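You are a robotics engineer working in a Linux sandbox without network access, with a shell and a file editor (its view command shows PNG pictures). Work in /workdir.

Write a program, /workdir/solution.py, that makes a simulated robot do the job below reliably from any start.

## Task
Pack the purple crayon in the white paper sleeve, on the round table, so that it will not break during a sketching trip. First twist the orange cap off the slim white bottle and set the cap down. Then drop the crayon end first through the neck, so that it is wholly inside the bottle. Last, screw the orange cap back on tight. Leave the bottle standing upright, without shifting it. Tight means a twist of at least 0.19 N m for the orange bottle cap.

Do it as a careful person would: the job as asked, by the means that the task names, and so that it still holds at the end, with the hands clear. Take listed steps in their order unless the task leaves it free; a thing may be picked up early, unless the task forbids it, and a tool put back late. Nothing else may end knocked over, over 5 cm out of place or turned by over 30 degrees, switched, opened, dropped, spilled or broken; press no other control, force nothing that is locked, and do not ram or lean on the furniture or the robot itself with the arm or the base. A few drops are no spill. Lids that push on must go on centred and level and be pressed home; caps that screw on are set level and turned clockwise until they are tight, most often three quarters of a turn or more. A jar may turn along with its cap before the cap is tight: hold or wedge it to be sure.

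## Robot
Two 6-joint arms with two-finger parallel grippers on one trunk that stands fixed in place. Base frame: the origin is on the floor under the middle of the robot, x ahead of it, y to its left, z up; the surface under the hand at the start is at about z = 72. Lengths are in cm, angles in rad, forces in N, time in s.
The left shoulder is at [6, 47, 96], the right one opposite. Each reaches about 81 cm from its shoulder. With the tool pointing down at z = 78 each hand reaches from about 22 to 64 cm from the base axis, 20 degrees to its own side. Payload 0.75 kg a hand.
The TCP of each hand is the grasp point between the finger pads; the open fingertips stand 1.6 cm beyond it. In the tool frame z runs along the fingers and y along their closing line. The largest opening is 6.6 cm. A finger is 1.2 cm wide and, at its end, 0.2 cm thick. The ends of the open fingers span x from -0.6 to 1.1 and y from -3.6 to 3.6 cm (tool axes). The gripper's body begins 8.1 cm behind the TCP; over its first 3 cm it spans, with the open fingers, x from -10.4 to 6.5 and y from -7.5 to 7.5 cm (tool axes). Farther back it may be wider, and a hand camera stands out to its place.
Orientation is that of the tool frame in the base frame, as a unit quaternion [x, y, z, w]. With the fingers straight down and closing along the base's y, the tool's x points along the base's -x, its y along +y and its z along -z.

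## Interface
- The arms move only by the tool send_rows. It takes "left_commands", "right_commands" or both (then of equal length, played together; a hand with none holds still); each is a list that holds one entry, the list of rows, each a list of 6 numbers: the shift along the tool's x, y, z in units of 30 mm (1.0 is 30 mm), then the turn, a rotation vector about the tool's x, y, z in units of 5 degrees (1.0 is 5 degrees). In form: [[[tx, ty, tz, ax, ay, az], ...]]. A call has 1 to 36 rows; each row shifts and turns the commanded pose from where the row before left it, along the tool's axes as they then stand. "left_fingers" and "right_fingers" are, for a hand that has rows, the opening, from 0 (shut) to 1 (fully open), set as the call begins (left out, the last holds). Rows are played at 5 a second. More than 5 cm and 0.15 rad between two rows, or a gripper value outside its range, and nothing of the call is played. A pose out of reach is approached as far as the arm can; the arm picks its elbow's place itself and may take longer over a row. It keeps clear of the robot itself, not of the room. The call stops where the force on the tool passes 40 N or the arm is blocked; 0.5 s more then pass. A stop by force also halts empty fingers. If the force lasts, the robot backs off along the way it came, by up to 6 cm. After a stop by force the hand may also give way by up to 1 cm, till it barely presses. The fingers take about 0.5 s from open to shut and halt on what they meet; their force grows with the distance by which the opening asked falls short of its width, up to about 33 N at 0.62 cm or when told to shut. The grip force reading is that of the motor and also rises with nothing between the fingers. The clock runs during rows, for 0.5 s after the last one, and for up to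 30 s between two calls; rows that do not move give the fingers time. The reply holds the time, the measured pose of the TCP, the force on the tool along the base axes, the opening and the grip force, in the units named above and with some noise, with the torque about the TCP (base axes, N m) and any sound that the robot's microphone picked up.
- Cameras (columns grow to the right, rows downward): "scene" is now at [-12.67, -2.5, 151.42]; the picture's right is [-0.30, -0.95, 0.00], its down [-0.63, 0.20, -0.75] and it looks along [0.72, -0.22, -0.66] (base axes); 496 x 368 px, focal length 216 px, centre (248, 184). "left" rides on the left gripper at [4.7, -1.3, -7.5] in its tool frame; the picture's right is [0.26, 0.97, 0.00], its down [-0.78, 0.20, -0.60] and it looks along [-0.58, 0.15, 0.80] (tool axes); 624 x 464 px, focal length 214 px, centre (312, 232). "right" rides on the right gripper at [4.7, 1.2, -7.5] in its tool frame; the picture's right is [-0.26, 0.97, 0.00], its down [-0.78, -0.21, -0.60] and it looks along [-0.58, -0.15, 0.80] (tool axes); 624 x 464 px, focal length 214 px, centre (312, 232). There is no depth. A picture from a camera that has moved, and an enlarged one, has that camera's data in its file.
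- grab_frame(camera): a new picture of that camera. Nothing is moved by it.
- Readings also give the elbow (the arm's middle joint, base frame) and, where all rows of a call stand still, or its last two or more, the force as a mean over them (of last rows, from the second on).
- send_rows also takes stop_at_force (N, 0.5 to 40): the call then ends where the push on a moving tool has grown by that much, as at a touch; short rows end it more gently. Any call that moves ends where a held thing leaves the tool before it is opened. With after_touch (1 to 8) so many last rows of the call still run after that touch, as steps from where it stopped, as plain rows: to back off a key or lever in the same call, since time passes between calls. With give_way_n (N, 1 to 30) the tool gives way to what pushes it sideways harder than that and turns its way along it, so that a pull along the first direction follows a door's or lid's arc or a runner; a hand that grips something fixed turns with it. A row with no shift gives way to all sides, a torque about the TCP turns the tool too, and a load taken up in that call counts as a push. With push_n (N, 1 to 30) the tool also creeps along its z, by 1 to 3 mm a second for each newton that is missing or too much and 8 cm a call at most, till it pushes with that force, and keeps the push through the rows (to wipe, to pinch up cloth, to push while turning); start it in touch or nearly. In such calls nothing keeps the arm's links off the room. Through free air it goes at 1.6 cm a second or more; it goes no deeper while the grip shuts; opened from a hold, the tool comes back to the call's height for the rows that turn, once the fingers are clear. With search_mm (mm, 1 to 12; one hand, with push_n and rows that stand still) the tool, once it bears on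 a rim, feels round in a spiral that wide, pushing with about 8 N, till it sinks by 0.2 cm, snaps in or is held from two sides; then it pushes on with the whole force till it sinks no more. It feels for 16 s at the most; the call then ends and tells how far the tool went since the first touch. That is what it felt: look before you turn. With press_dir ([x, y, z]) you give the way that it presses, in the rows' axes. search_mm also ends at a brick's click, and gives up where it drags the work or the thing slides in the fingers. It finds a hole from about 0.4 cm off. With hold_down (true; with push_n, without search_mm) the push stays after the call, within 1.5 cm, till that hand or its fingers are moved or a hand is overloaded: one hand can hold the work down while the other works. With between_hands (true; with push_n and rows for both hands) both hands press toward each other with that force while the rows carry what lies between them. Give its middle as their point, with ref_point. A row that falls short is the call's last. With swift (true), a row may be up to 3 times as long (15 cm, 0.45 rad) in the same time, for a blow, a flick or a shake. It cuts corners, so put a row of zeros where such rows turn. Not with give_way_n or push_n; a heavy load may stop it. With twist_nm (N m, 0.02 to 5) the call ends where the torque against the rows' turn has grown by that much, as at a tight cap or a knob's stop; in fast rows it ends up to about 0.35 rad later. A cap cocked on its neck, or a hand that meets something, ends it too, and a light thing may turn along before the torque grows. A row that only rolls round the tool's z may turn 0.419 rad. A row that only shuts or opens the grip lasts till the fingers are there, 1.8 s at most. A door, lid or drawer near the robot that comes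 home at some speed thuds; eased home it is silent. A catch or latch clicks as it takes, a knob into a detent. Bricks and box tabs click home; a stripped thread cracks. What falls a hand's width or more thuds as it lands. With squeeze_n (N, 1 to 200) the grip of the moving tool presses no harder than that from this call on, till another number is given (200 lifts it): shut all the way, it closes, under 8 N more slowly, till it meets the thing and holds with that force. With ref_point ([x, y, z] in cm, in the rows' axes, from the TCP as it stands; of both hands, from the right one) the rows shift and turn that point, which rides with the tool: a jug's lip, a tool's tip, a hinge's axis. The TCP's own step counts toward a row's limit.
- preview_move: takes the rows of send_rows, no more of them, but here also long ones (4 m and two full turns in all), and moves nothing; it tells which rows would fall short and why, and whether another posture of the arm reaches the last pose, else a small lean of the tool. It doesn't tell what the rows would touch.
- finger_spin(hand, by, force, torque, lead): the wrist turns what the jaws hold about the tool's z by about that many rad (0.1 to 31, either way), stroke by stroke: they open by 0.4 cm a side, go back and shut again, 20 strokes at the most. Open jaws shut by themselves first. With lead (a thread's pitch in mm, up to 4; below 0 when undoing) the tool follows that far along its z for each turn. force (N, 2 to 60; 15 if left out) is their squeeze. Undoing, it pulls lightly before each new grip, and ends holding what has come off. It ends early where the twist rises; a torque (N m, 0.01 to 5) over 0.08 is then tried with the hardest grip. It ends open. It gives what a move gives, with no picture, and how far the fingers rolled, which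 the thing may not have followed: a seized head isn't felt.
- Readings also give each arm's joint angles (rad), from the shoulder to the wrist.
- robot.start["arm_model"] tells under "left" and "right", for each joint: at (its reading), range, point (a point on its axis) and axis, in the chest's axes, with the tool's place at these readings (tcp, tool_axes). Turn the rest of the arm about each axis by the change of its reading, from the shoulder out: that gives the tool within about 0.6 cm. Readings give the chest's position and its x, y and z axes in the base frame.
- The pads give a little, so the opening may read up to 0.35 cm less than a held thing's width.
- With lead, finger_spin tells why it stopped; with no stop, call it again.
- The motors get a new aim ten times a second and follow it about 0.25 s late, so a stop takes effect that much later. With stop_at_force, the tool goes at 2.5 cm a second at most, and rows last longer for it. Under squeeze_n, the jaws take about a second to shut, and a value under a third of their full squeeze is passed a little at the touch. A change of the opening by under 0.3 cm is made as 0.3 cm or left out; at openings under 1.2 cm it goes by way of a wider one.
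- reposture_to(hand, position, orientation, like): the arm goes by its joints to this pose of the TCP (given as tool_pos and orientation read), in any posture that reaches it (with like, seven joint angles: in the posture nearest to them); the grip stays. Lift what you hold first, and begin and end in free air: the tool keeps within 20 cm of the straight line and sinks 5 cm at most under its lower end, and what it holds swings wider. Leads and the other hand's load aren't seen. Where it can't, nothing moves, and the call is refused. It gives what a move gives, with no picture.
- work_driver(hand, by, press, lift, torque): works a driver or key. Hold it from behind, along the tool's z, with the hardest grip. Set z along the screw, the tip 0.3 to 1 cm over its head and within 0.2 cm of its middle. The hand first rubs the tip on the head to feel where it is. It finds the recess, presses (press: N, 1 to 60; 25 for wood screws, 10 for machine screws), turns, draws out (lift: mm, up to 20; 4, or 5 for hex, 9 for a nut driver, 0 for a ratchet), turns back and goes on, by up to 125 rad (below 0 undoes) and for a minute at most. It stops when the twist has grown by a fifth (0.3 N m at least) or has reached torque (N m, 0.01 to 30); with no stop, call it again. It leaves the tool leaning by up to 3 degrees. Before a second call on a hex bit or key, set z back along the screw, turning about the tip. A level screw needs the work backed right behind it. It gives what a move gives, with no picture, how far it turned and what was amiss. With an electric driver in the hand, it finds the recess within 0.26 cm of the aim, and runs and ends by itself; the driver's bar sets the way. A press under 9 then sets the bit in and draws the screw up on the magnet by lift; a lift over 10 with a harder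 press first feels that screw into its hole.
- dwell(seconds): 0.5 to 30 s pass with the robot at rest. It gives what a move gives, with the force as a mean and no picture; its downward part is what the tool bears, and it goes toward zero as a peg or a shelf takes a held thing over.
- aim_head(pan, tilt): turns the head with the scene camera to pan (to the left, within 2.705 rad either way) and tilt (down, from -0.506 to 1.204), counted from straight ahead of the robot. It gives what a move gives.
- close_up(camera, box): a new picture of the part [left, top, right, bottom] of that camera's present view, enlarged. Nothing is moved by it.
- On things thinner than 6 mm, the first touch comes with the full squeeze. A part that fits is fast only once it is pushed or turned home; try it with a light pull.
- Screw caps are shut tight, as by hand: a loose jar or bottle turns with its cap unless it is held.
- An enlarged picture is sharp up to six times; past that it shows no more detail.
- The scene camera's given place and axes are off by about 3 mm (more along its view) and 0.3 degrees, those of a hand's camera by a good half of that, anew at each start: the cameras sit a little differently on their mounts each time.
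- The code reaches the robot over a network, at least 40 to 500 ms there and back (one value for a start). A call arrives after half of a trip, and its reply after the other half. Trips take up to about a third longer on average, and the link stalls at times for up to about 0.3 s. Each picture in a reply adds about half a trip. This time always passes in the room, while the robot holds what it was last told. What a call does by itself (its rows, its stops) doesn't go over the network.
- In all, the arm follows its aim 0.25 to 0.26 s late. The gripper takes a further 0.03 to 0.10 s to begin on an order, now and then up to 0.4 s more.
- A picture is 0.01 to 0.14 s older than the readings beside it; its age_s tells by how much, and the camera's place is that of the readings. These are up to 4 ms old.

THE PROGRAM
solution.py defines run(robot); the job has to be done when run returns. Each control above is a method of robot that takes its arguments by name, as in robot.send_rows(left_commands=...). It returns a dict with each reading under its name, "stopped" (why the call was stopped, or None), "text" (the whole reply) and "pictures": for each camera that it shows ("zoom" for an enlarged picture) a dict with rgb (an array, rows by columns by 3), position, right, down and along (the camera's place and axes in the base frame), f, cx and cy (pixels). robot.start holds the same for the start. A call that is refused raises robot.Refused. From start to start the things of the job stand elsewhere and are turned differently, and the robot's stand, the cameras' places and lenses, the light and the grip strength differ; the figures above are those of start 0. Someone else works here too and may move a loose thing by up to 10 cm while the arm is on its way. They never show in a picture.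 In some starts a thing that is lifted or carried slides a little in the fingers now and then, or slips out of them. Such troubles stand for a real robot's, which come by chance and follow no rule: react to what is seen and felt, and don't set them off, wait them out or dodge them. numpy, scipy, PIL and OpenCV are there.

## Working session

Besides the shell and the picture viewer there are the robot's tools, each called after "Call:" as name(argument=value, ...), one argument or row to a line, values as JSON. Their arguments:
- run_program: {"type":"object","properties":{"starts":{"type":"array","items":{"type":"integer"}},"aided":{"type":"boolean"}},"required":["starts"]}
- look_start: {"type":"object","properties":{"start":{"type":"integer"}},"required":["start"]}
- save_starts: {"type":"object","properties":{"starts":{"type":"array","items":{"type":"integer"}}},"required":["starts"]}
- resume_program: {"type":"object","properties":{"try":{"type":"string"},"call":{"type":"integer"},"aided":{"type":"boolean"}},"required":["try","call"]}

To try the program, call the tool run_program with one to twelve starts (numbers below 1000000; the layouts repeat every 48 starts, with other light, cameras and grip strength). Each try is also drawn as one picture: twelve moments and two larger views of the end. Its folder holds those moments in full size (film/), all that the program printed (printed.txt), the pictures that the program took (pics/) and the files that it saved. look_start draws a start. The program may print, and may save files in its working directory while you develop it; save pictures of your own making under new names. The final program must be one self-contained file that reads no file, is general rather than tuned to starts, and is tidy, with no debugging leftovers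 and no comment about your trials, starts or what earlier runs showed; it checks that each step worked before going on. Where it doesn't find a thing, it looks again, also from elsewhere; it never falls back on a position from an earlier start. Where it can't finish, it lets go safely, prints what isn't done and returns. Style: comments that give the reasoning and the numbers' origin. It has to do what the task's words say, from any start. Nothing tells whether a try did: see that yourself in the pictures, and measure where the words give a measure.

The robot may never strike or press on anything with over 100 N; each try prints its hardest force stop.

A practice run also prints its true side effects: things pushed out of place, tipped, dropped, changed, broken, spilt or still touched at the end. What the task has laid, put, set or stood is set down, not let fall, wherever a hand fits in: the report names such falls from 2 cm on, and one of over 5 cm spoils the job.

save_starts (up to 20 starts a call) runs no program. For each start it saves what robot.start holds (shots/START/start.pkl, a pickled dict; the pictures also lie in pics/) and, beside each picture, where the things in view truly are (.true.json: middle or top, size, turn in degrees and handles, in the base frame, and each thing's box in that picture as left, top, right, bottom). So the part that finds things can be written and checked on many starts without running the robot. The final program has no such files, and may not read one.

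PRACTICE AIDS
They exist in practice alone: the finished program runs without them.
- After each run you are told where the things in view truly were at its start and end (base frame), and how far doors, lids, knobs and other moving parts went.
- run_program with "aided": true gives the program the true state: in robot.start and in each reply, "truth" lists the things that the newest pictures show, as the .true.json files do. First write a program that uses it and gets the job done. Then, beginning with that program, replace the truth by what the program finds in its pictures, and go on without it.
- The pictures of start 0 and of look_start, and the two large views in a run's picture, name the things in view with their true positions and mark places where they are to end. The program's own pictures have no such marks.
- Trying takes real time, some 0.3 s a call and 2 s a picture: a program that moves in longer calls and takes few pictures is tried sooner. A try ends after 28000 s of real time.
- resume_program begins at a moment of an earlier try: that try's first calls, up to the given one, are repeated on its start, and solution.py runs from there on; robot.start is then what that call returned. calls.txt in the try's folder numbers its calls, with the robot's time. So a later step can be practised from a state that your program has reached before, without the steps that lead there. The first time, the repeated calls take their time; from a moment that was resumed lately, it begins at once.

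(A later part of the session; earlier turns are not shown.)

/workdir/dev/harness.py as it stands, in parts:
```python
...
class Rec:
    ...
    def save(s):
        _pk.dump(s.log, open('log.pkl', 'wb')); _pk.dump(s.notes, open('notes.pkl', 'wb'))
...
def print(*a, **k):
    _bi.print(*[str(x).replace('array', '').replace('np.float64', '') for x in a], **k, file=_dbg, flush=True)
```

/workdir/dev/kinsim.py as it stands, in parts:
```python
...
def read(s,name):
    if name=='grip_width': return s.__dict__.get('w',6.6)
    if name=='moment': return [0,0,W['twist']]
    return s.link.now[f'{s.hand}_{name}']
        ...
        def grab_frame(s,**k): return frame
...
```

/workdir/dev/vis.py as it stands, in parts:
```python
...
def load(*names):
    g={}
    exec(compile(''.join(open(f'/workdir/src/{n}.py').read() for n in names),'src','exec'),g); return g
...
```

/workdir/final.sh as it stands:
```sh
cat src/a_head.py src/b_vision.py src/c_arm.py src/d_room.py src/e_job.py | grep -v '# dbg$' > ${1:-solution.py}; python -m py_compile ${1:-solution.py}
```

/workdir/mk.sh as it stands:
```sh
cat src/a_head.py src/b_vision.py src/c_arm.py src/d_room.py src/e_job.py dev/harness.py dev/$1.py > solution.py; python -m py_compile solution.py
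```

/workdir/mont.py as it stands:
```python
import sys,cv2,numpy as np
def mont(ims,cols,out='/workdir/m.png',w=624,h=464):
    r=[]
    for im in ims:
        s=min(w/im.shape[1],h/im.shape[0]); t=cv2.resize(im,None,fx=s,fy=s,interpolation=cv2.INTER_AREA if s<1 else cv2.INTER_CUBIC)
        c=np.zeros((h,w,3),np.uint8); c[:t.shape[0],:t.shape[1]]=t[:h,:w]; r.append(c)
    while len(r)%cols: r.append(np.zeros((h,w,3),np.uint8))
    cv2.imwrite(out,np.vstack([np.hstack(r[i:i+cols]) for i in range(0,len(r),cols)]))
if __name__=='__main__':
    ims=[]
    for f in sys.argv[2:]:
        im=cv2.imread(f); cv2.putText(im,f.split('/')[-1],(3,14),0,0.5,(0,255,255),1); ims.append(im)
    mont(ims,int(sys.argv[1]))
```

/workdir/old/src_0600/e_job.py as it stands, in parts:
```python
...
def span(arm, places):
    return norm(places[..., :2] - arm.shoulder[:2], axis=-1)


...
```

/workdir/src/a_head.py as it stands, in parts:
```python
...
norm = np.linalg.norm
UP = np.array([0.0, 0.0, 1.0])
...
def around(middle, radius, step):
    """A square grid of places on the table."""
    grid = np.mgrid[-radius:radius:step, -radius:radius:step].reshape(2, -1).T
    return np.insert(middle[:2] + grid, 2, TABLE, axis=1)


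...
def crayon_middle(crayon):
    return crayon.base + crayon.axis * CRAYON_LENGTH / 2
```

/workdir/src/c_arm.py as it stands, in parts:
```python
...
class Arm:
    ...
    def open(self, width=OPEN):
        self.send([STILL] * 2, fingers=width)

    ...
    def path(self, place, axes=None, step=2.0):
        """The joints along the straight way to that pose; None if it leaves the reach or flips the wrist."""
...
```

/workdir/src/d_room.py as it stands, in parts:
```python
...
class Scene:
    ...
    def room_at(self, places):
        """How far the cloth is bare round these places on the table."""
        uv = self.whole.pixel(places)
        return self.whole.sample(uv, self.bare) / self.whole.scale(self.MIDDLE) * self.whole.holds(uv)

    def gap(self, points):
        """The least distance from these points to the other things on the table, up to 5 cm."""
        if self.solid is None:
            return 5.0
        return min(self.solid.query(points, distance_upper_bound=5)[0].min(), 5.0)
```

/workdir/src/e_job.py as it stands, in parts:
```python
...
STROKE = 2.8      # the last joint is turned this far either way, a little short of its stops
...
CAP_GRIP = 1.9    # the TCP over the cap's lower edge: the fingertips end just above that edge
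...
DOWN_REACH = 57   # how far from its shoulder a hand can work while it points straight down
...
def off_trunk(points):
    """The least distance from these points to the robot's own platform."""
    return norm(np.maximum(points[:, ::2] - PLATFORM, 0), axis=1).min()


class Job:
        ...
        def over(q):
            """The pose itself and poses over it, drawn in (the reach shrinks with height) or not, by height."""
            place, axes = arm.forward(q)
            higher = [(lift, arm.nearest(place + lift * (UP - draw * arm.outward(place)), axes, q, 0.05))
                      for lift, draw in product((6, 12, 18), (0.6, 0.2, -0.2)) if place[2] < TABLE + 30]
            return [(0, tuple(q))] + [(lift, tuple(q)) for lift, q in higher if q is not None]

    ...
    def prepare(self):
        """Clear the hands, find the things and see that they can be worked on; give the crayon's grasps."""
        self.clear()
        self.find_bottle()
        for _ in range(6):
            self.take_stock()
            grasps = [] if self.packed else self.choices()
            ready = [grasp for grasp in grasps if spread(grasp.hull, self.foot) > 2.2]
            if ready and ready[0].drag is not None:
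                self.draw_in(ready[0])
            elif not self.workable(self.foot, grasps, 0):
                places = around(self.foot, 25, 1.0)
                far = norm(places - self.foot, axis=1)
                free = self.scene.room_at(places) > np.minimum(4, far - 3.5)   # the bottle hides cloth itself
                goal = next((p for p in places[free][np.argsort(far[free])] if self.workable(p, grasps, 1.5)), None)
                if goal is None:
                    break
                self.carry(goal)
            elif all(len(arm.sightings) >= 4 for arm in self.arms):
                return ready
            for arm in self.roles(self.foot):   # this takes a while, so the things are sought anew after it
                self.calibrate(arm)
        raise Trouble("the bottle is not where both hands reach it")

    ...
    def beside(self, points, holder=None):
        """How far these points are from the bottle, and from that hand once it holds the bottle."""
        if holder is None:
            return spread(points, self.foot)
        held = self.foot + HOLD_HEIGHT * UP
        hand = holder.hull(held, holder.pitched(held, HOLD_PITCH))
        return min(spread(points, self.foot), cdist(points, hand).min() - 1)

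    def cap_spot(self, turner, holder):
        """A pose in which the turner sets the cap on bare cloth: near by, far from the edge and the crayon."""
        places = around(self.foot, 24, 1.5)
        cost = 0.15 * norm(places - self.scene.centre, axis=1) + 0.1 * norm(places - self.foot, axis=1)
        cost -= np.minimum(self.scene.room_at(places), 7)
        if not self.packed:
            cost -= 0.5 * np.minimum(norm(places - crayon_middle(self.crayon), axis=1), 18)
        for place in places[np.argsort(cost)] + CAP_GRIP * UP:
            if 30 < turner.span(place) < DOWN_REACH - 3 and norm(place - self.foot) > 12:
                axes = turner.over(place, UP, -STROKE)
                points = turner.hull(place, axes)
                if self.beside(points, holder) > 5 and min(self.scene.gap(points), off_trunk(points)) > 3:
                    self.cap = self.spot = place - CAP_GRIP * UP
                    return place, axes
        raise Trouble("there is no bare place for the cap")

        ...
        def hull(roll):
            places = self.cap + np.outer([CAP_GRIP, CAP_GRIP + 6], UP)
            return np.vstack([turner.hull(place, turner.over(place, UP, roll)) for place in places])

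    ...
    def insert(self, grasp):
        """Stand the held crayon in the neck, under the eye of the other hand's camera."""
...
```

```bash
cd /workdir && python - <<'EOF'
p='src/e_job.py'; s=open(p).read()
old=s[s.index("        places = around(self.foot, 24, 1.5)"):s.index("                    self.cap = self.spot = place")]
new='''        places = around(self.foot, 24, 1.5)
        places = places[self.scene.room_at(places) > 2.5]
        cost = 0.15 * norm(places - self.scene.centre, axis=1) + 0.1 * norm(places - self.foot, axis=1)
        cost -= np.minimum(self.scene.room_at(places), 7)
        if not self.packed:
            cost -= 0.5 * np.minimum(norm(places - crayon_middle(self.crayon), axis=1), 18)
        for spare, place in product((2, 0), places[np.argsort(cost)] + CAP_GRIP * UP):   # with room to spare, if any
            if 30 < turner.span(place) < DOWN_REACH - 1 - spare and norm(place - self.foot) > 10 + spare:
                axes = turner.over(place, UP, -STROKE)
                points = turner.hull(place, axes)
                if min(self.beside(points, holder) - spare, self.scene.gap(points), off_trunk(points)) > 3:
'''
s=s.replace(old,new)
s=s.replace('''   # the bottle hides cloth itself
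''','''   # the bottle hides cloth itself
                for arm in self.arms:
                    free &= arm.span(places) > 36   # nearer, the arm cannot fold enough to carry it
''')
open(p,'w').write(s)
EOF
sed -n '/    def cap_spot/,/    def grip_cap/p' src/e_job.py; time python dev/kinsim.py 5000 1200
```

```text
    def cap_spot(self, turner, holder):
        """A pose in which the turner sets the cap on bare cloth: near by, far from the edge and the crayon."""
        places = around(self.foot, 24, 1.5)
        places = places[self.scene.room_at(places) > 2.5]
        cost = 0.15 * norm(places - self.scene.centre, axis=1) + 0.1 * norm(places - self.foot, axis=1)
        cost -= np.minimum(self.scene.room_at(places), 7)
        if not self.packed:
            cost -= 0.5 * np.minimum(norm(places - crayon_middle(self.crayon), axis=1), 18)
        for spare, place in product((2, 0), places[np.argsort(cost)] + CAP_GRIP * UP):   # with room to spare, if any
            if 30 < turner.span(place) < DOWN_REACH - 1 - spare and norm(place - self.foot) > 10 + spare:
                axes = turner.over(place, UP, -STROKE)
                points = turner.hull(place, axes)
                if min(self.beside(points, holder) - spare, self.scene.gap(points), off_trunk(points)) > 3:
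                    self.cap = self.spot = place - CAP_GRIP * UP
                    return place, axes
        raise Trouble("there is no bare place for the cap")

    def grip_cap(self, arm, roll):
BAD 5033 layout 123 foot [ 49.4 -19.2] crayon [52.5  5.3] yaw -77 moved to [57.   4.1] []
       4 uncap: no hand can get at the crayon @prepare/choices
BAD 5203 layout 123 foot [ 49.4 -19.2] crayon [52.5  5.3] yaw -77 moved to [57.5  4.6] []
       4 uncap: no hand can get at the crayon @prepare/choices
BAD 5450 layout 29 foot [41.3 -1.2] crayon [56.4 -4.3] yaw 125 moved to [56.3  2.6] []
       4 uncap: no hand can get at the crayon @prepare/choices
BAD 5518 layout 75 foot [ 36.5 -11.7] crayon [53.4 -2.8] yaw -164 moved to [60.8  2.7] ['carry', 'carry']
       4 pack: no hand can get at the crayon @prepare/choices
BAD 6130 layout 28 foot [38.5  1.9] crayon [56.6  5.3] yaw -90 moved to [62.5  0.7] []
       5 uncap: no hand can get at the crayon @prepare/choices
BAD 6133 layout 123 foot [ 49.4 -19.2] crayon [52.5  5.3] yaw -77 moved to [59.6  2.1] []
       4 uncap: no hand can get at the crayon @prepare/choices
bad 6 with troubles 6 of 1200
real	6m20.585s
user	12m28.259s
sys	0m6.170s
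```

```bash
cd /workdir && sh mk.sh full && awk 'length>120' src/*.py | grep -v '# dbg$'; cp -r src old/src_0720; cat dev/sum.sh dev/brief.sh
```

```text
#!/bin/sh
# troubles, sounds, inside scores, seat and tighten summary of runs
for r in runs/$1*; do echo "== $r: $(tail -1 $r/dbg.txt | cut -c1-100)"; grep -E "^[a-z_]+: |CRASH|heard|stopped|inside|seated" $r/dbg.txt | cut -c1-${2:-60}; grep "   turn" $r/dbg.txt | tail -6 | awk '{printf "%s:%s ", $2,$4} END {print ""}'; done
#!/bin/sh
grep -v "locate\|  sight\|travel\|  settle\|   turn\|  lower" runs/$1/dbg.txt | cut -c1-${2:-200}
```

Call:
run_program(
  starts=[97,63],
  aided=true,
)

```text
start 97: the program ran to its end; ended at 252 s after 202 calls; force stops 0; side effects: none; picture: runs/046_start97/film.png
truly, at the start (base frame, cm): empty varnish bottle middle [38.5, -16.3, 79.5], turned 172.0 degrees; crayon middle [53.0, -12.5, 72.4], turned -70.0 degrees; orange bottle cap middle [38.5, -16.3, 86.6], turned 172.0 degrees
truly, at the end (base frame, cm): empty varnish bottle middle [38.6, -16.7, 79.5], turned 174.0 degrees; crayon middle [38.6, -16.6, 77.0], turned 134.0 degrees; orange bottle cap middle [38.6, -16.7, 86.6], turned 16.0 degrees; white bottle cap middle [33.5, -43.6, 73.1], turned -135.0 degrees; water tub middle [43.3, -62.5, 78.2], turned -153.0 degrees

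start 63: the program ran to its end; ended at 260 s after 214 calls; force stops 0; side effects: none; picture: runs/046_start63/film.png
truly, at the start (base frame, cm): empty varnish bottle middle [43.6, 7.9, 79.5], turned -22.0 degrees; crayon middle [35.6, 19.9, 72.4], turned 106.0 degrees; orange bottle cap middle [43.6, 7.9, 86.6], turned -22.0 degrees; capped round paintbrush middle [46.3, 50.4, 85.7], turned -102.0 degrees; black round paintbrush middle [46.4, 48.4, 84.4], turned -108.0 degrees; fine round paintbrush middle [45.8, 49.3, 83.2], turned -85.0 degrees; brown round paintbrush middle [45.9, 49.9, 82.8], turned -85.0 degrees; narrow white paintbrush middle [41.1, 46.8, 79.2], turned -112.0 degrees; wide orange flat paintbrush middle [38.4, 54.1, 83.9], turned -62.0 degrees; orange round paintbrush middle [45.0, 52.0, 84.0], turned -97.0 degrees; wide white paintbrush middle [43.2, 48.9, 79.3], turned -93.0 degrees; dark flat paintbrush middle [40.5, 54.2, 83.5], turned -70.0 degrees; medium flat paintbrush middle [42.0, 53.1, 82.1], turned -54.0 degrees; small dark flat paintbrush middle [40.7, 53.3, 81.7], turned -69.0 degrees; red brush pot middle [40.8, 48.6, 77.0], turned -90.0 degrees; dark putty eraser middle [55.8, 41.8, 72.9]
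truly, at the end (base frame, cm): empty varnish bottle middle [43.6, 8.0, 79.5], turned -22.0 degrees; crayon middle [43.6, 7.8, 77.0], turned -86.0 degrees; wide orange flat paintbrush middle [38.4, 54.1, 83.9], turned -62.0 degrees; narrow white paintbrush middle [41.1, 46.8, 79.2], turned -112.0 degrees; dark flat paintbrush middle [40.5, 54.2, 83.5], turned -70.0 degrees; capped round paintbrush middle [46.3, 50.4, 85.7], turned -102.0 degrees; small dark flat paintbrush middle [40.7, 53.3, 81.7], turned -69.0 degrees; black round paintbrush middle [46.4, 48.4, 84.4], turned -108.0 degrees; medium flat paintbrush middle [42.0, 53.1, 82.1], turned -54.0 degrees; fine round paintbrush middle [45.8, 49.3, 83.2], turned -85.0 degrees; wide white paintbrush middle [43.2, 48.9, 79.3], turned -93.0 degrees; orange round paintbrush middle [45.0, 52.0, 84.0], turned -97.0 degrees; brown round paintbrush middle [45.9, 49.9, 82.8], turned -85.0 degrees; red brush pot middle [40.8, 48.6, 77.0], turned -90.0 degrees; orange bottle cap middle [43.6, 8.0, 86.6], turned -169.0 degrees; dark putty eraser middle [55.8, 41.8, 72.9]
```

```bash
cd /workdir && sh dev/sum.sh 046 110; sh dev/brief.sh 046_start97 170 | grep -v "sink\|held\|watch" | head -80
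```

```text
== runs/046_start63: Done.
pack: the crayon is not where it was
    inside [0.96 1.   1.   0.85 0.73]
#179 seated 13.56 left t 214.9 pos [43.71  7.95 87.33] F [1.8, -2.2, 3.7] M [0.15, 0.23, -0.04] w 2.97 33.3 q 
3.60:0.01 3.90:0.04 4.20:0.10 4.50:0.27 4.58:0.28 4.66:0.48 
== runs/046_start97: Done.
  #127 send_rows None ['heard: thud']
    inside [0.94 0.98 1.   0.96 0.73]
#167 seated 13.43 right t 205.2 pos [ 38.86 -16.75  87.5 ] F [4.3, 4.3, 3.9] M [-0.27, 0.42, -0.05] w 2.92 32.
3.68:0.03 3.98:0.07 4.28:0.08 4.58:0.35 4.66:0.35 4.74:0.38 
#47 hold left t 49.1 pos [ 38.94 -16.56  81.51] F [-7.9, 15.6, 7.9] M [0.37, 0.27, 0.05] w 2.62 32.8 q [1.089, 1.077, 0.0, 1.237, 0.03, -0.623, -0.002]
   truth [('empty ', [38.5, -16.4, 79.6], 172.0, 1), ('orange', [38.3, -16.5, 86.7], 172.0, 1), ('crayon', [53.0, -12.5, 72.4], -70.0, 0)]
  see (([-0.08, -0.2 ,  0.11]), ([-0.8,  0.3]), ([0.91, 0.5 ]))
  see (([ 0.28, -0.12, -0.14]), ([-1.1,  0.3]), ([0.85, 0.59]))
#55 cap right t 58.7 pos [ 38.64 -16.57  87.23] F [1.3, -1.7, 0.6] M [0.31, -0.24, 0.03] w 2.92 32.9 q [0.794, 0.398, 0.0, 1.665, -0.058, 1.012, 2.796]
   truth [('empty ', [38.5, -16.6, 79.7], 172.0, 1), ('orange', [38.3, -16.5, 86.8], 172.0, 1), ('crayon', [53.0, -12.5, 72.4], -70.0, 0)]
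#60 broke right t 64.9 pos [ 38.45 -16.53  87.06] F [-3.9, -2.4, 0.0] M [0.45, -0.22, 0.01] w 2.92 33.3 q [0.794, 0.398, 0.0, 1.672, -0.051, 1.005, 2.201]
   truth [('empty ', [38.3, -16.5, 79.5], 176.0, 1), ('orange', [38.2, -16.4, 86.7], -154.0, 1), ('crayon', [53.0, -12.5, 72.4], -70.0, 0)]
#66 undone right t 79.0 pos [ 38.56 -16.58  87.43] F [-1.6, -2.1, -1.9] M [0.32, -0.21, -0.08] w 2.92 32.6 q [0.794, 0.394, 0.0, 1.665, -0.056, 1.018, -2.793]
   truth [('empty ', [38.4, -16.5, 79.5], 176.0, 1), ('orange', [38.3, -16.5, 87.0], -75.0, 2), ('crayon', [53.0, -12.5, 72.4], -70.0, 0)]
#68 lifted right t 81.1 pos [ 38.41 -16.69  88.5 ] F [-1.2, -0.4, -2.3] M [-0.06, -0.03, 0.01] w 2.92 33.0 q [0.794, 0.374, 0.0, 1.66, -0.054, 1.045, -2.798]
#68  left t 81.1 pos [ 38.87 -16.71  81.38] F [-1.5, 1.0, 1.8] M [0.1, 0.0, 0.01] w 2.58 32.6 q [1.091, 1.086, 0.0, 1.229, 0.026, -0.628, -0.002]
   truth [('empty ', [38.3, -16.5, 79.5], 176.0, 1), ('orange', [38.1, -16.6, 88.0], -75.0, 2), ('crayon', [53.0, -12.5, 72.4], -70.0, 0)]
   truth [('empty ', [38.5, -16.6, 79.5], 176.0, 0), ('orange', [46.5, -29.1, 73.2], -96.0, 0), ('crayon', [53.0, -12.5, 72.4], -70.0, 0)]
== done take the cap off and set it down
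grasp right 0.4583333333333333 22 -1 6.51674475679989
#102 crayon right t 126.0 pos [ 54.   -14.65  73.34] F [-3.9, -2.2, 5.7] M [0.04, 0.11, 0.01] w 0.68 26.3 q [0.499, 1.051, 0.0, 0.993, 0.4, 1.018, 1.536]
   truth [('empty ', [38.5, -16.6, 79.5], 176.0, 0), ('orange', [46.5, -29.1, 73.2], -96.0, 0), ('crayon', [53.2, -12.4, 72.4], -70.0, 35)]
   refused [0.5  0.92 0.99 0.37 1.14 1.6 ] [ 0.78 -0.35  2.48 -0.04 -0.23  0.03]
   refused [0.64 0.29 1.74 0.17 0.46 0.81] [ 0.78 -0.35  2.48 -0.04 -0.23  0.03]
  in hand [[5.24, -0.0, 3.27], [-3.26, -0.0, -0.23]] -> [[5.52, -0.22, 3.49], [-2.93, -0.15, -0.08]] mid [ 0.08 -0.13  8.24] lean [-0.7 -0. ]
   truth [('empty ', [38.5, -16.6, 79.5], 176.0, 0), ('orange', [46.5, -29.1, 73.2], -96.0, 0), ('crayon', [38.6, -16.6, 95.3], -178.0, 91)]
  in hand [[5.52, -0.22, 3.49], [-2.93, -0.15, -0.08]] -> [[5.37, -0.12, 3.49], [-3.03, -0.05, -0.11]] mid [-0.01  0.06  5.67] lean [0.1 0.2]
   truth [('empty ', [38.5, -16.6, 79.5], 176.0, 0), ('orange', [46.5, -29.1, 73.2], -96.0, 0), ('crayon', [38.5, -16.5, 92.7], 30.0, 90)]
  dipped [ 0.07 -0.08 -1.67]
   truth [('empty ', [38.5, -16.6, 79.5], 176.0, 0), ('orange', [46.5, -29.1, 73.2], -96.0, 0), ('crayon', [38.5, -16.6, 90.0], 3.0, 89)]
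#125 inserted right t 152.2 pos [ 38.08 -17.32  90.3 ] F [1.3, 2.7, -2.3] M [0.12, -0.03, -0.05] w 0.72 8.9 q [0.784, 0.15, 0.0, 2.512, -0.035, -0.74, 0.035]
   truth [('empty ', [38.5, -16.6, 79.5], 176.0, 0), ('orange', [46.5, -29.1, 73.2], -96.0, 0), ('crayon', [38.5, -16.5, 88.7], 1.0, 90)]
  #127 send_rows None ['heard: thud']
    inside [0.94 0.98 1.   0.96 0.73]
== done drop the crayon in
#147 hold left t 180.9 pos [ 38.87 -16.74  81.64] F [-7.3, 13.9, 6.8] M [0.35, 0.22, 0.07] w 2.68 32.9 q [1.091, 1.077, 0.0, 1.23, 0.028, -0.618, -0.003]
   truth [('empty ', [38.4, -16.7, 79.8], 177.0, 1), ('orange', [46.5, -29.1, 73.2], -96.0, 0), ('crayon', [38.5, -16.6, 77.3], -180.0, 91)]
#155 cap picked right t 190.8 pos [ 46.77 -29.8   73.71] F [8.2, 2.3, 0.1] M [-0.09, 0.3, -0.03] w 2.92 33.0 q [0.436, 0.661, 0.0, 1.74, -0.045, 0.681, -2.796]
   truth [('empty ', [38.5, -16.8, 79.8], 177.0, 1), ('orange', [46.5, -29.2, 73.2], -96.0, 1), ('crayon', [38.6, -16.7, 77.3], 166.0, 91)]
  seat 0 [-0.12 -0.03  2.03] [ 0.1 -0.1] off [-1.46 -1.46 -0.01] 18.67 [ 38.99 -17.06  72.11] [-1.1  0.6] [1.] [0.84 0.54]
   truth [('empty ', [38.5, -16.8, 79.8], 177.0, 1), ('orange', [36.9, -18.3, 92.1], -76.0, 0), ('crayon', [38.6, -16.7, 77.3], 165.0, 91)]
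  seat 0 [-0.15 -0.05  1.99] [ 0.1 -0.3] off [-0.03 -0.04 -0.  ] 15.63 [ 38.96 -17.05  72.09] [-1.   0.7] [0.99] [0.8 0. ]
   truth [('empty ', [38.5, -16.8, 79.8], 177.0, 1), ('orange', [38.3, -16.8, 89.1], -75.0, 1), ('crayon', [38.6, -16.7, 77.3], 164.0, 91)]
#167 seated 13.43 right t 205.2 pos [ 38.86 -16.75  87.5 ] F [4.3, 4.3, 3.9] M [-0.27, 0.42, -0.05] w 2.92 32.9 q [0.789, 0.394, 0.0, 1.662, -0.063, 1.018, -2.796]
   truth [('empty ', [38.7, -16.7, 79.5], 177.0, 1), ('orange', [38.5, -16.6, 86.9], -75.0, 1), ('crayon', [38.7, -16.6, 77.0], 173.0, 91)]
   truth [('empty ', [38.6, -16.6, 79.6], 174.0, 1), ('orange', [38.5, -16.6, 86.7], 15.0, 1), ('crayon', [38.7, -16.6, 77.1], 178.0, 91)]
   truth [('empty ', [38.6, -16.7, 79.5], 174.0, 0), ('orange', [38.6, -16.7, 86.6], 16.0, 0), ('crayon', [38.6, -16.6, 77.0], 134.0, 90)]
== done screw the cap on tight
   truth [('empty ', [38.6, -16.7, 79.5], 174.0, 0), ('orange', [38.6, -16.7, 86.6], 16.0, 0), ('crayon', [38.6, -16.6, 77.0], 134.0, 90)]
Done.
```

View /workdir/runs/046_start97/film.png

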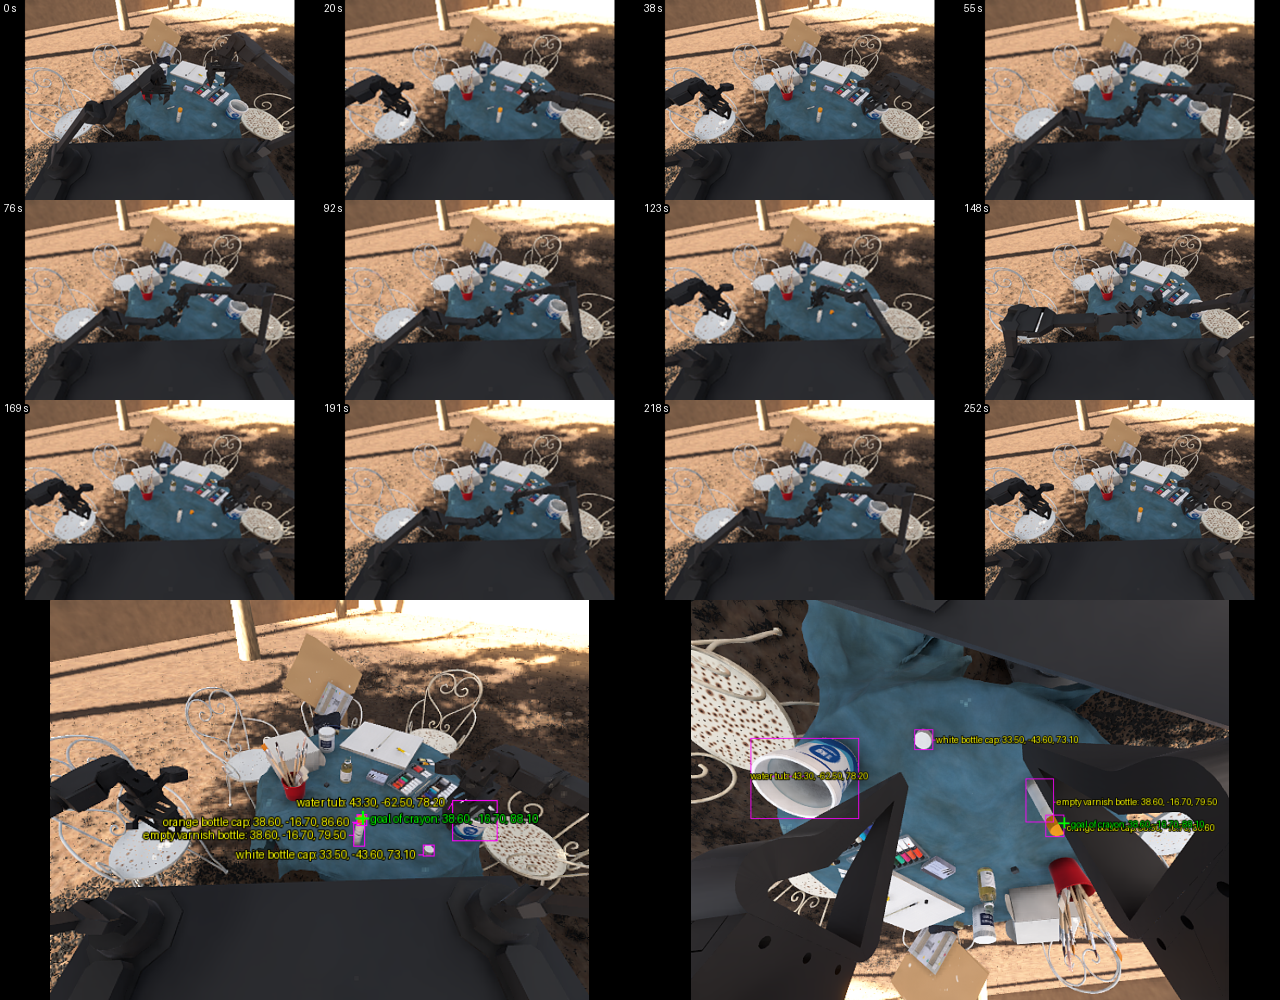

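```bash
cd /workdir && sh mk.sh drawin
```

```text
(no output)
```

Call:
run_program(
  starts=[145,69],
  aided=true,
)

```text
start 145: the program ran to its end; ended at 11 s after 52 calls; force stops 0; side effects: none; picture: runs/047_start145/film.png
truly, at the start (base frame, cm): empty varnish bottle middle [38.5, -16.3, 79.5], turned 172.0 degrees; crayon middle [53.0, -12.5, 72.4], turned -70.0 degrees; orange bottle cap middle [38.5, -16.3, 86.6], turned 172.0 degrees; white bottle cap middle [33.5, -43.6, 73.1], turned -135.0 degrees; water tub middle [43.3, -62.5, 78.2], turned -153.0 degrees; paint tube middle [58.1, -52.1, 72.7], turned 130.0 degrees; tube cap middle [61.8, -49.0, 73.1], turned 130.0 degrees; narrow white paintbrush middle [65.7, 7.6, 79.2], turned -157.0 degrees
truly, at the end (base frame, cm): empty varnish bottle middle [38.5, -16.3, 79.5], turned 172.0 degrees; crayon middle [53.0, -12.5, 72.4], turned -70.0 degrees; orange bottle cap middle [38.5, -16.3, 86.6], turned 172.0 degrees; white bottle cap middle [33.5, -43.6, 73.1], turned -135.0 degrees; water tub middle [43.3, -62.5, 78.2], turned -153.0 degrees

start 69: the program ran to its end; ended at 343 s after 234 calls; force stops 0; side effects: none; picture: runs/047_start69/film.png
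truly, at the start (base frame, cm): empty varnish bottle middle [47.9, -16.8, 79.5], turned 144.0 degrees; crayon middle [56.6, -4.6, 72.4], turned -154.0 degrees; orange bottle cap middle [47.9, -16.8, 86.6], turned 144.0 degrees; white bottle cap middle [30.0, -40.0, 73.1], turned -135.0 degrees; water tub middle [39.7, -59.0, 78.2], turned -153.0 degrees; tube cap middle [58.2, -45.5, 73.1], turned 130.0 degrees; paint tube middle [54.6, -48.5, 72.7], turned 130.0 degrees; narrow white paintbrush middle [62.2, 11.1, 79.2], turned -157.0 degrees; tube cap middle [59.8, -47.3, 73.1], turned 130.0 degrees; paint tube middle [56.2, -50.3, 72.7], turned 130.0 degrees; black round paintbrush middle [67.0, 8.5, 84.4], turned -153.0 degrees; paint tube middle [65.2, -38.9, 72.7], turned 131.0 degrees
truly, at the end (base frame, cm): empty varnish bottle middle [48.0, -16.8, 79.5], turned 131.0 degrees; crayon middle [47.8, -16.8, 77.0], turned -113.0 degrees; white bottle cap middle [30.0, -40.0, 73.1], turned -135.0 degrees; orange bottle cap middle [48.0, -16.8, 86.6], turned -5.0 degrees; water tub middle [39.7, -59.0, 78.2], turned -153.0 degrees
truly, parts that move: charcoal box tray slides from 0 (shut) to 82 (open) mm: 0 at the start, 0 to 0 on the way, 0 at the end
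```

```bash
cd /workdir && sh dev/sum.sh 047 130; head -40 runs/047_start145/dbg.txt | cut -c1-200; sh dev/brief.sh 047_start69 170 | grep -v "sink\|held\|watch" | head -30
```

```text
== runs/047_start145: Not done: take the cap off and set it down; drop the crayon in; screw the cap on tight
uncap: the bottle is not to be seen standing on the table
uncap: the bottle is not to be seen standing on the table
uncap: the bottle is not to be seen standing on the table
uncap: the bottle is not to be seen standing on the table
uncap: the bottle is not to be seen standing on the table

== runs/047_start69: Done.
  #142 send_rows None ['heard: thud']
    inside [0.9  1.   1.   0.96 0.71]
#181 seated 13.53 right t 258.9 pos [ 41.13 -16.25  87.88] F [0.1, 0.2, 2.5] M [0.09, 0.03, 0.0] w 2.98 33.2 q [0.698, 0.494, 0.0,
3.60:0.04 3.90:0.06 4.20:0.04 4.50:0.23 4.58:0.33 4.66:0.39 
  travel right [ 0.46 -0.52  2.13  0.    1.54  0.  ] stops 2 1.2 [4. 4. 4. 4. 4.]
  travel left [-0.46 -0.52  2.13  0.    1.54  0.  ] stops 2 1.2 [4. 4. 4. 4. 4.]
    locate 2 (([ 38.07, -16.07,  72.  ]), ([0.49, 0.23]))
    locate 2 (([ 38.06, -16.07,  72.  ]), ([0.42, 0.26]))
    locate 2 (([17.97, 12.7 , 72.  ]), ([0.18, 0.02]))
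    locate 2 (([ 38.06, -16.08,  72.  ]), ([0.4 , 0.23]))
    locate 2 (([85.87, 24.56, 72.  ]), ([0.19, 0.02]))
    locate 2 None
uncap: the bottle is not to be seen standing on the table
    locate 2 (([ 38.06, -16.07,  72.  ]), ([0.49, 0.25]))
    locate 2 (([ 38.07, -16.07,  72.  ]), ([0.49, 0.26]))
    locate 2 (([17.96, 12.7 , 72.  ]), ([0.2 , 0.02]))
    locate 2 (([ 38.06, -16.08,  72.  ]), ([0.42, 0.22]))
    locate 2 (([86.02, 24.48, 72.  ]), ([0.22, 0.  ]))
    locate 2 None
uncap: the bottle is not to be seen standing on the table
    locate 2 (([ 38.06, -16.07,  72.  ]), ([0.47, 0.26]))
    locate 2 (([ 38.07, -16.07,  72.  ]), ([0.47, 0.26]))
    locate 2 (([17.88, 12.79, 72.  ]), ([0.16, 0.05]))
    locate 2 (([ 38.06, -16.08,  72.  ]), ([0.47, 0.22]))
    locate 2 (([86.02, 24.54, 72.  ]), ([0.19, 0.02]))
    locate 2 None
uncap: the bottle is not to be seen standing on the table
    locate 2 (([ 38.06, -16.06,  72.  ]), ([0.44, 0.26]))
    locate 2 (([ 38.07, -16.07,  72.  ]), ([0.47, 0.26]))
    locate 2 (([17.95, 12.72, 72.  ]), ([0.2, 0. ]))
    locate 2 (([ 38.06, -16.07,  72.  ]), ([0.47, 0.22]))
    locate 2 (([86.04, 24.47, 72.  ]), ([0.22, 0.  ]))
    locate 2 None
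uncap: the bottle is not to be seen standing on the table
    locate 2 (([ 38.06, -16.07,  72.  ]), ([0.47, 0.26]))
    locate 2 (([ 38.06, -16.07,  72.  ]), ([0.49, 0.26]))
    locate 2 (([17.9 , 12.78, 72.  ]), ([0.2 , 0.04]))
    locate 2 (([ 38.06, -16.08,  72.  ]), ([0.44, 0.22]))
    locate 2 (([86.38, 24.16, 72.  ]), ([0.19, 0.02]))
    locate 2 None
uncap: the bottle is not to be seen standing on the table
Not done: take the cap off and set it down; drop the crayon in; screw the cap on tight
#29 hold right t 36.7 pos [ 47.31 -16.74  81.38] F [-5.5, -4.0, 7.9] M [-0.21, 0.41, -0.06] w 2.77 33.0 q [0.609, 0.607, 0.0, 2.135, 0.038, -0.726, 0.0]
   truth [('empty ', [48.0, -16.8, 79.7], 144.0, 1), ('orange', [48.0, -16.9, 86.8], 144.0, 1), ('crayon', [56.6, -4.6, 72.4], -154.0, 0)]
#36 carried right t 48.0 pos [ 40.6  -16.45  81.26] F [-7.3, -3.7, 6.2] M [0.26, -0.24, -0.05] w 2.77 32.6 q [0.7, 0.571, 0.0, 2.328, 0.038, -0.911, 0.002]
   truth [('empty ', [41.3, -16.3, 79.5], 149.0, 2), ('orange', [41.5, -16.2, 86.6], 149.0, 2), ('crayon', [56.6, -4.6, 72.4], -154.0, 0)]
#67 hold left t 91.5 pos [ 40.68 -16.42  81.6 ] F [-5.7, 9.1, 6.4] M [0.34, 0.21, 0.01] w 2.64 30.4 q [1.065, 1.138, 0.0, 1.121, -0.017, -0.545, 0.087]
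   truth [('empty ', [41.2, -16.3, 79.6], 147.0, 1), ('orange', [41.2, -16.2, 86.7], 147.0, 1), ('crayon', [56.6, -4.6, 72.4], -154.0, 0)]
  see (([ 0.19, -0.06,  0.25]), ([0.4, 0.6]), ([0.91, 1.  ]))
  see (([-0.04, -0.18,  0.03]), ([0.2, 0.7]), ([0.84, 0.67]))
#74 cap right t 101.3 pos [ 40.89 -16.26  87.41] F [8.7, 8.0, 0.9] M [-0.33, 0.28, 0.01] w 2.98 33.5 q [0.702, 0.501, 0.0, 1.48, 0.03, 1.185, 2.8]
   truth [('empty ', [41.2, -16.4, 79.6], 147.0, 1), ('orange', [41.3, -16.3, 86.7], 147.0, 1), ('crayon', [56.6, -4.6, 72.4], -154.0, 0)]
#79 broke right t 108.3 pos [ 40.73 -16.3   87.32] F [-9.0, -6.7, -0.8] M [0.45, -0.46, -0.07] w 2.98 32.8 q [0.7, 0.496, 0.0, 1.492, 0.035, 1.175, 2.201]
   truth [('empty ', [41.1, -16.4, 79.6], 147.0, 1), ('orange', [41.1, -16.3, 86.7], -179.0, 1), ('crayon', [56.6, -4.6, 72.4], -154.0, 0)]
#85 undone right t 123.8 pos [ 40.78 -16.32  87.83] F [-3.8, -3.0, -1.0] M [-0.01, 0.01, -0.01] w 2.98 33.4 q [0.702, 0.494, 0.0, 1.475, 0.03, 1.201, -2.796]
   truth [('empty ', [41.3, -16.3, 79.5], 148.0, 1), ('orange', [41.4, -16.2, 87.0], -92.0, 1), ('crayon', [56.6, -4.6, 72.4], -154.0, 0)]
#87 lifted right t 126.2 pos [ 40.7  -16.34  88.91] F [-5.4, -6.4, -3.4] M [0.1, -0.29, 0.06] w 2.98 32.8 q [0.703, 0.48, 0.0, 1.461, 0.03, 1.232, -2.794]
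#87  left t 126.2 pos [ 40.82 -16.42  81.48] F [0.5, 2.0, 1.6] M [0.04, 0.07, 0.03] w 2.64 30.6 q [1.063, 1.145, 0.0, 1.114, -0.019, -0.548, 0.094]
   truth [('empty ', [41.3, -16.3, 79.5], 148.0, 1), ('orange', [41.3, -16.2, 88.1], -92.0, 1), ('crayon', [56.6, -4.6, 72.4], -154.0, 0)]
   truth [('empty ', [41.2, -16.4, 79.5], 148.0, 0), ('orange', [47.2, -30.1, 73.2], -110.0, 0), ('crayon', [56.6, -4.6, 72.4], -154.0, 0)]
== done take the cap off and set it down
grasp right 2.9583333333333335 22 -1 2.260416639870537
#118 crayon right t 171.7 pos [55.96 -4.61 73.88] F [-3.8, -3.8, 2.0] M [0.15, -0.14, -0.01] w 0.66 16.4 q [0.656, 1.134, 0.0, 0.82, 0.15, 0.778, -2.965]
   truth [('empty ', [41.2, -16.4, 79.5], 148.0, 0), ('orange', [47.2, -30.1, 73.2], -110.0, 0), ('crayon', [56.6, -4.6, 72.4], -154.0, 4)]
   refused [ 0.68  0.38  1.61  0.09  0.37 -1.48] [ 0.7  -0.24  2.4   0.04 -0.17 -0.  ]
  in hand [[4.04, 0.0, 3.08], [-4.44, 0.0, -0.48]] -> [[3.95, -0.04, 3.28], [-4.48, -0.06, -0.24]] mid [0.06 0.04 8.67] lean [ 0.3 -0.1]
   truth [('empty ', [41.2, -16.4, 79.5], 148.0, 0), ('orange', [47.2, -30.1, 73.2], -110.0, 0), ('crayon', [41.3, -16.2, 95.8], 107.0, 90)]
  in hand [[3.95, -0.04, 3.28], [-4.48, -0.06, -0.24]] -> [[3.92, 0.06, 3.39], [-4.51, 0.04, -0.15]] mid [-0.04  0.08  5.47] lean [-0.1  0.2]
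   truth [('empty ', [41.2, -16.4, 79.5], 148.0, 0), ('orange', [47.2, -30.1, 73.2], -110.0, 0), ('crayon', [41.2, -16.3, 92.6], 118.0, 90)]
  dipped [-0.1  -0.07 -2.05]
   truth [('empty ', [41.2, -16.4, 79.5], 148.0, 0), ('orange', [47.2, -30.1, 73.2], -110.0, 0), ('crayon', [41.2, -16.4, 89.7], 74.0, 89)]
#140 inserted right t 200.6 pos [ 39.47 -17.52  89.57] F [4.3, 4.9, -0.2] M [-0.27, 0.38, -0.1] w 0.66 16.4 q [0.696, 0.234, 0.0, 2.416, 0.031, -0.665, -0.002]
```

```bash
cd /workdir && cat dev/show.py; head -12 runs/047_start145/calls.txt; python dev/show.py 2 047_start145 0 3 4 6
```

```text
"""show.py run cols call call ... : pictures of those calls"""
import sys; sys.path.insert(0,'/workdir/dev')
from vis import *
ims=[];cache={}
for a in sys.argv[2:]:
    if '_' in a: run=a; log=pickle.load(open(f'/workdir/runs/{run}/log.pkl','rb')); continue
    for c,p in log[int(a)][3]['pictures'].items():
        im=np.ascontiguousarray(p['rgb'][:,:,::-1]); cv2.putText(im,f'{run} {a}',(3,14),0,0.5,(0,255,255),1); ims.append(im)
mont(ims,int(sys.argv[1]),w=468,h=348)
1 1.3 s reposture_to
2 3.7 s reposture_to
3 3.8 s close_up
4 3.9 s close_up
5 4.1 s close_up
6 4.2 s close_up
7 4.3 s close_up
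8 4.5 s close_up
9 4.6 s close_up
10 4.8 s close_up
11 4.9 s close_up
12 5.0 s close_up
```

View /workdir/m.png

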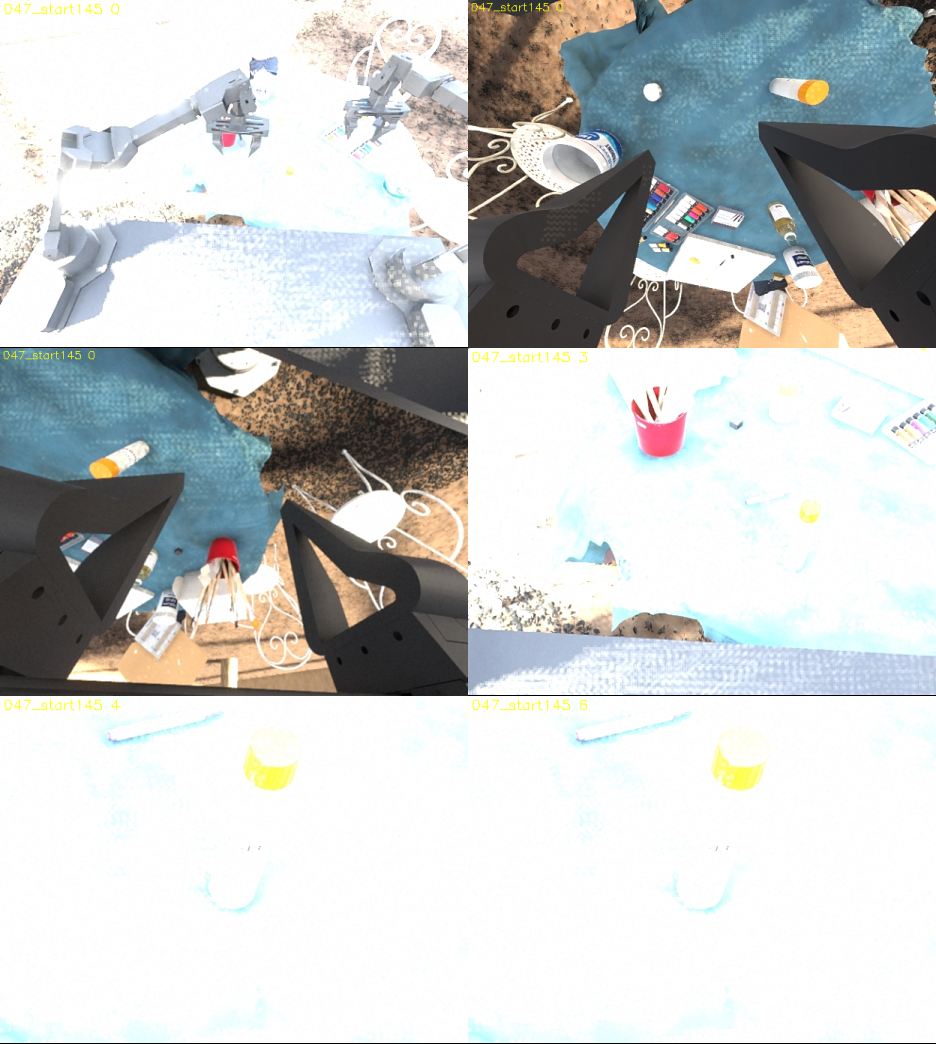

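```bash
cd /workdir && cat > dev/expo.py <<'EOF'

def run(robot):
    robot=Rec(robot)
    try:
        pan,tilt=robot.start['head pan, tilt']
        def shot(tag):
            p=robot.grab_frame(camera='scene')['pictures']['scene']; print(tag,p['rgb'].mean(), (p['rgb'].min(2)>245).mean())
        shot('start'); robot.dwell(seconds=10); shot('10 s')
        for p,t in ((pan+0.05,tilt),(pan,0.3),(pan,-0.3),(pan,1.2),(pan+1,tilt),(pan-1,tilt),(pan,tilt)):
            robot.aim_head(pan=p,tilt=t); shot((p,t)); robot.dwell(seconds=3); shot((p,t))
    finally: robot.save()
EOF
sh mk.sh expo
```

```text
(no output)
```

Call:
run_program(
  starts=[145],
  aided=true,
)

```text
start 145: the program ran to its end; ended at 50 s after 31 calls; force stops 0; side effects: none; picture: runs/048_start145/film.png
truly, at the start (base frame, cm): empty varnish bottle middle [38.5, -16.3, 79.5], turned 172.0 degrees; crayon middle [53.0, -12.5, 72.4], turned -70.0 degrees; orange bottle cap middle [38.5, -16.3, 86.6], turned 172.0 degrees; white bottle cap middle [33.5, -43.6, 73.1], turned -135.0 degrees; water tub middle [43.3, -62.5, 78.2], turned -153.0 degrees; paint tube middle [58.1, -52.1, 72.7], turned 130.0 degrees; tube cap middle [61.8, -49.0, 73.1], turned 130.0 degrees; narrow white paintbrush middle [65.7, 7.6, 79.2], turned -157.0 degrees
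truly, at the end (base frame, cm): empty varnish bottle middle [38.5, -16.3, 79.5], turned 172.0 degrees; crayon middle [53.0, -12.5, 72.4], turned -70.0 degrees; orange bottle cap middle [38.5, -16.3, 86.6], turned 172.0 degrees; white bottle cap middle [33.5, -43.6, 73.1], turned -135.0 degrees; water tub middle [43.3, -62.5, 78.2], turned -153.0 degrees; paint tube middle [58.1, -52.1, 72.7], turned 130.0 degrees; tube cap middle [61.8, -49.0, 73.1], turned 130.0 degrees; narrow white paintbrush middle [65.7, 7.6, 79.2], turned -157.0 degrees
```

Call:
save_starts(
  starts=[1440,1441,1442,1443,1444,1445,1446,1447,1448,1449,1450,1451,1452,1453,1454,1455,1456,1457,1458,1459],
)

```text
shots/1440: start.pkl, pics/000_scene.true.json, pics/000_right.true.json, pics/000_left.true.json
shots/1441: start.pkl, pics/000_scene.true.json, pics/000_right.true.json, pics/000_left.true.json
shots/1442: start.pkl, pics/000_scene.true.json, pics/000_right.true.json, pics/000_left.true.json
shots/1443: start.pkl, pics/000_scene.true.json, pics/000_right.true.json, pics/000_left.true.json
shots/1444: start.pkl, pics/000_scene.true.json, pics/000_right.true.json, pics/000_left.true.json
shots/1445: start.pkl, pics/000_scene.true.json, pics/000_right.true.json, pics/000_left.true.json
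shots/1446: start.pkl, pics/000_scene.true.json, pics/000_right.true.json, pics/000_left.true.json
shots/1447: start.pkl, pics/000_scene.true.json, pics/000_right.true.json, pics/000_left.true.json
shots/1448: start.pkl, pics/000_scene.true.json, pics/000_right.true.json, pics/000_left.true.json
shots/1449: start.pkl, pics/000_scene.true.json, pics/000_right.true.json, pics/000_left.true.json
shots/1450: start.pkl, pics/000_scene.true.json, pics/000_right.true.json, pics/000_left.true.json
shots/1451: start.pkl, pics/000_scene.true.json, pics/000_right.true.json, pics/000_left.true.json
shots/1452: start.pkl, pics/000_scene.true.json, pics/000_right.true.json, pics/000_left.true.json
shots/1453: start.pkl, pics/000_scene.true.json, pics/000_right.true.json, pics/000_left.true.json
shots/1454: start.pkl, pics/000_scene.true.json, pics/000_right.true.json, pics/000_left.true.json
shots/1455: start.pkl, pics/000_scene.true.json, pics/000_right.true.json, pics/000_left.true.json
shots/1456: start.pkl, pics/000_scene.true.json, pics/000_right.true.json, pics/000_left.true.json
shots/1457: start.pkl, pics/000_scene.true.json, pics/000_right.true.json, pics/000_left.true.json
shots/1458: start.pkl, pics/000_scene.true.json, pics/000_right.true.json, pics/000_left.true.json
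shots/1459: start.pkl, pics/000_scene.true.json, pics/000_right.true.json, pics/000_left.true.json
```

```bash
cd /workdir && cat runs/048_start145/dbg.txt; python dev/show.py 4 048_start145 0 3 5 9 13 17 21 25 29 31; cp m.png m2.png; python - <<'EOF'
import sys; sys.path.insert(0,'/workdir/dev')
from vis import *
import glob
ims=[]
for n in range(1440,1460):
    s=pickle.load(open(f'/workdir/shots/{n}/start.pkl','rb'))
    im=np.ascontiguousarray(s['pictures']['scene']['rgb'][:,:,::-1]); cv2.putText(im,str(n),(3,24),0,0.9,(0,255,255),2); ims.append(im)
mont(ims,5,w=372,h=276)
EOF
```

```text
start 237.55096204417953 0.6231811009817672
10 s 237.5523755259467 0.6231263148667602
(0.113, 0.915) 238.2286023696821 0.638663657082749
(0.113, 0.915) 238.08075108111268 0.63703103085554
(0.063, 0.3) 243.04249758941094 0.7729334677419355
(0.063, 0.3) 243.06598439691444 0.7736621230715287
(0.063, -0.3) 231.4476080382188 0.8292700298036466
(0.063, -0.3) 231.45276706404863 0.828930355890603
(0.063, 1.2) 232.75949078132305 0.5262151560308556
(0.063, 1.2) 232.67009627746611 0.5249715112201964
(1.063, 0.915) 244.1570115269986 0.7934618250350631
(1.063, 0.915) 244.14811426192145 0.793702883941094
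(-0.937, 0.915) 235.82150318489948 0.521898010168303
(-0.937, 0.915) 235.74217471657317 0.5216186009817672
(0.063, 0.915) 237.47741898959794 0.6220086781206171
(0.063, 0.915) 237.4996785881253 0.6225181889901823
```

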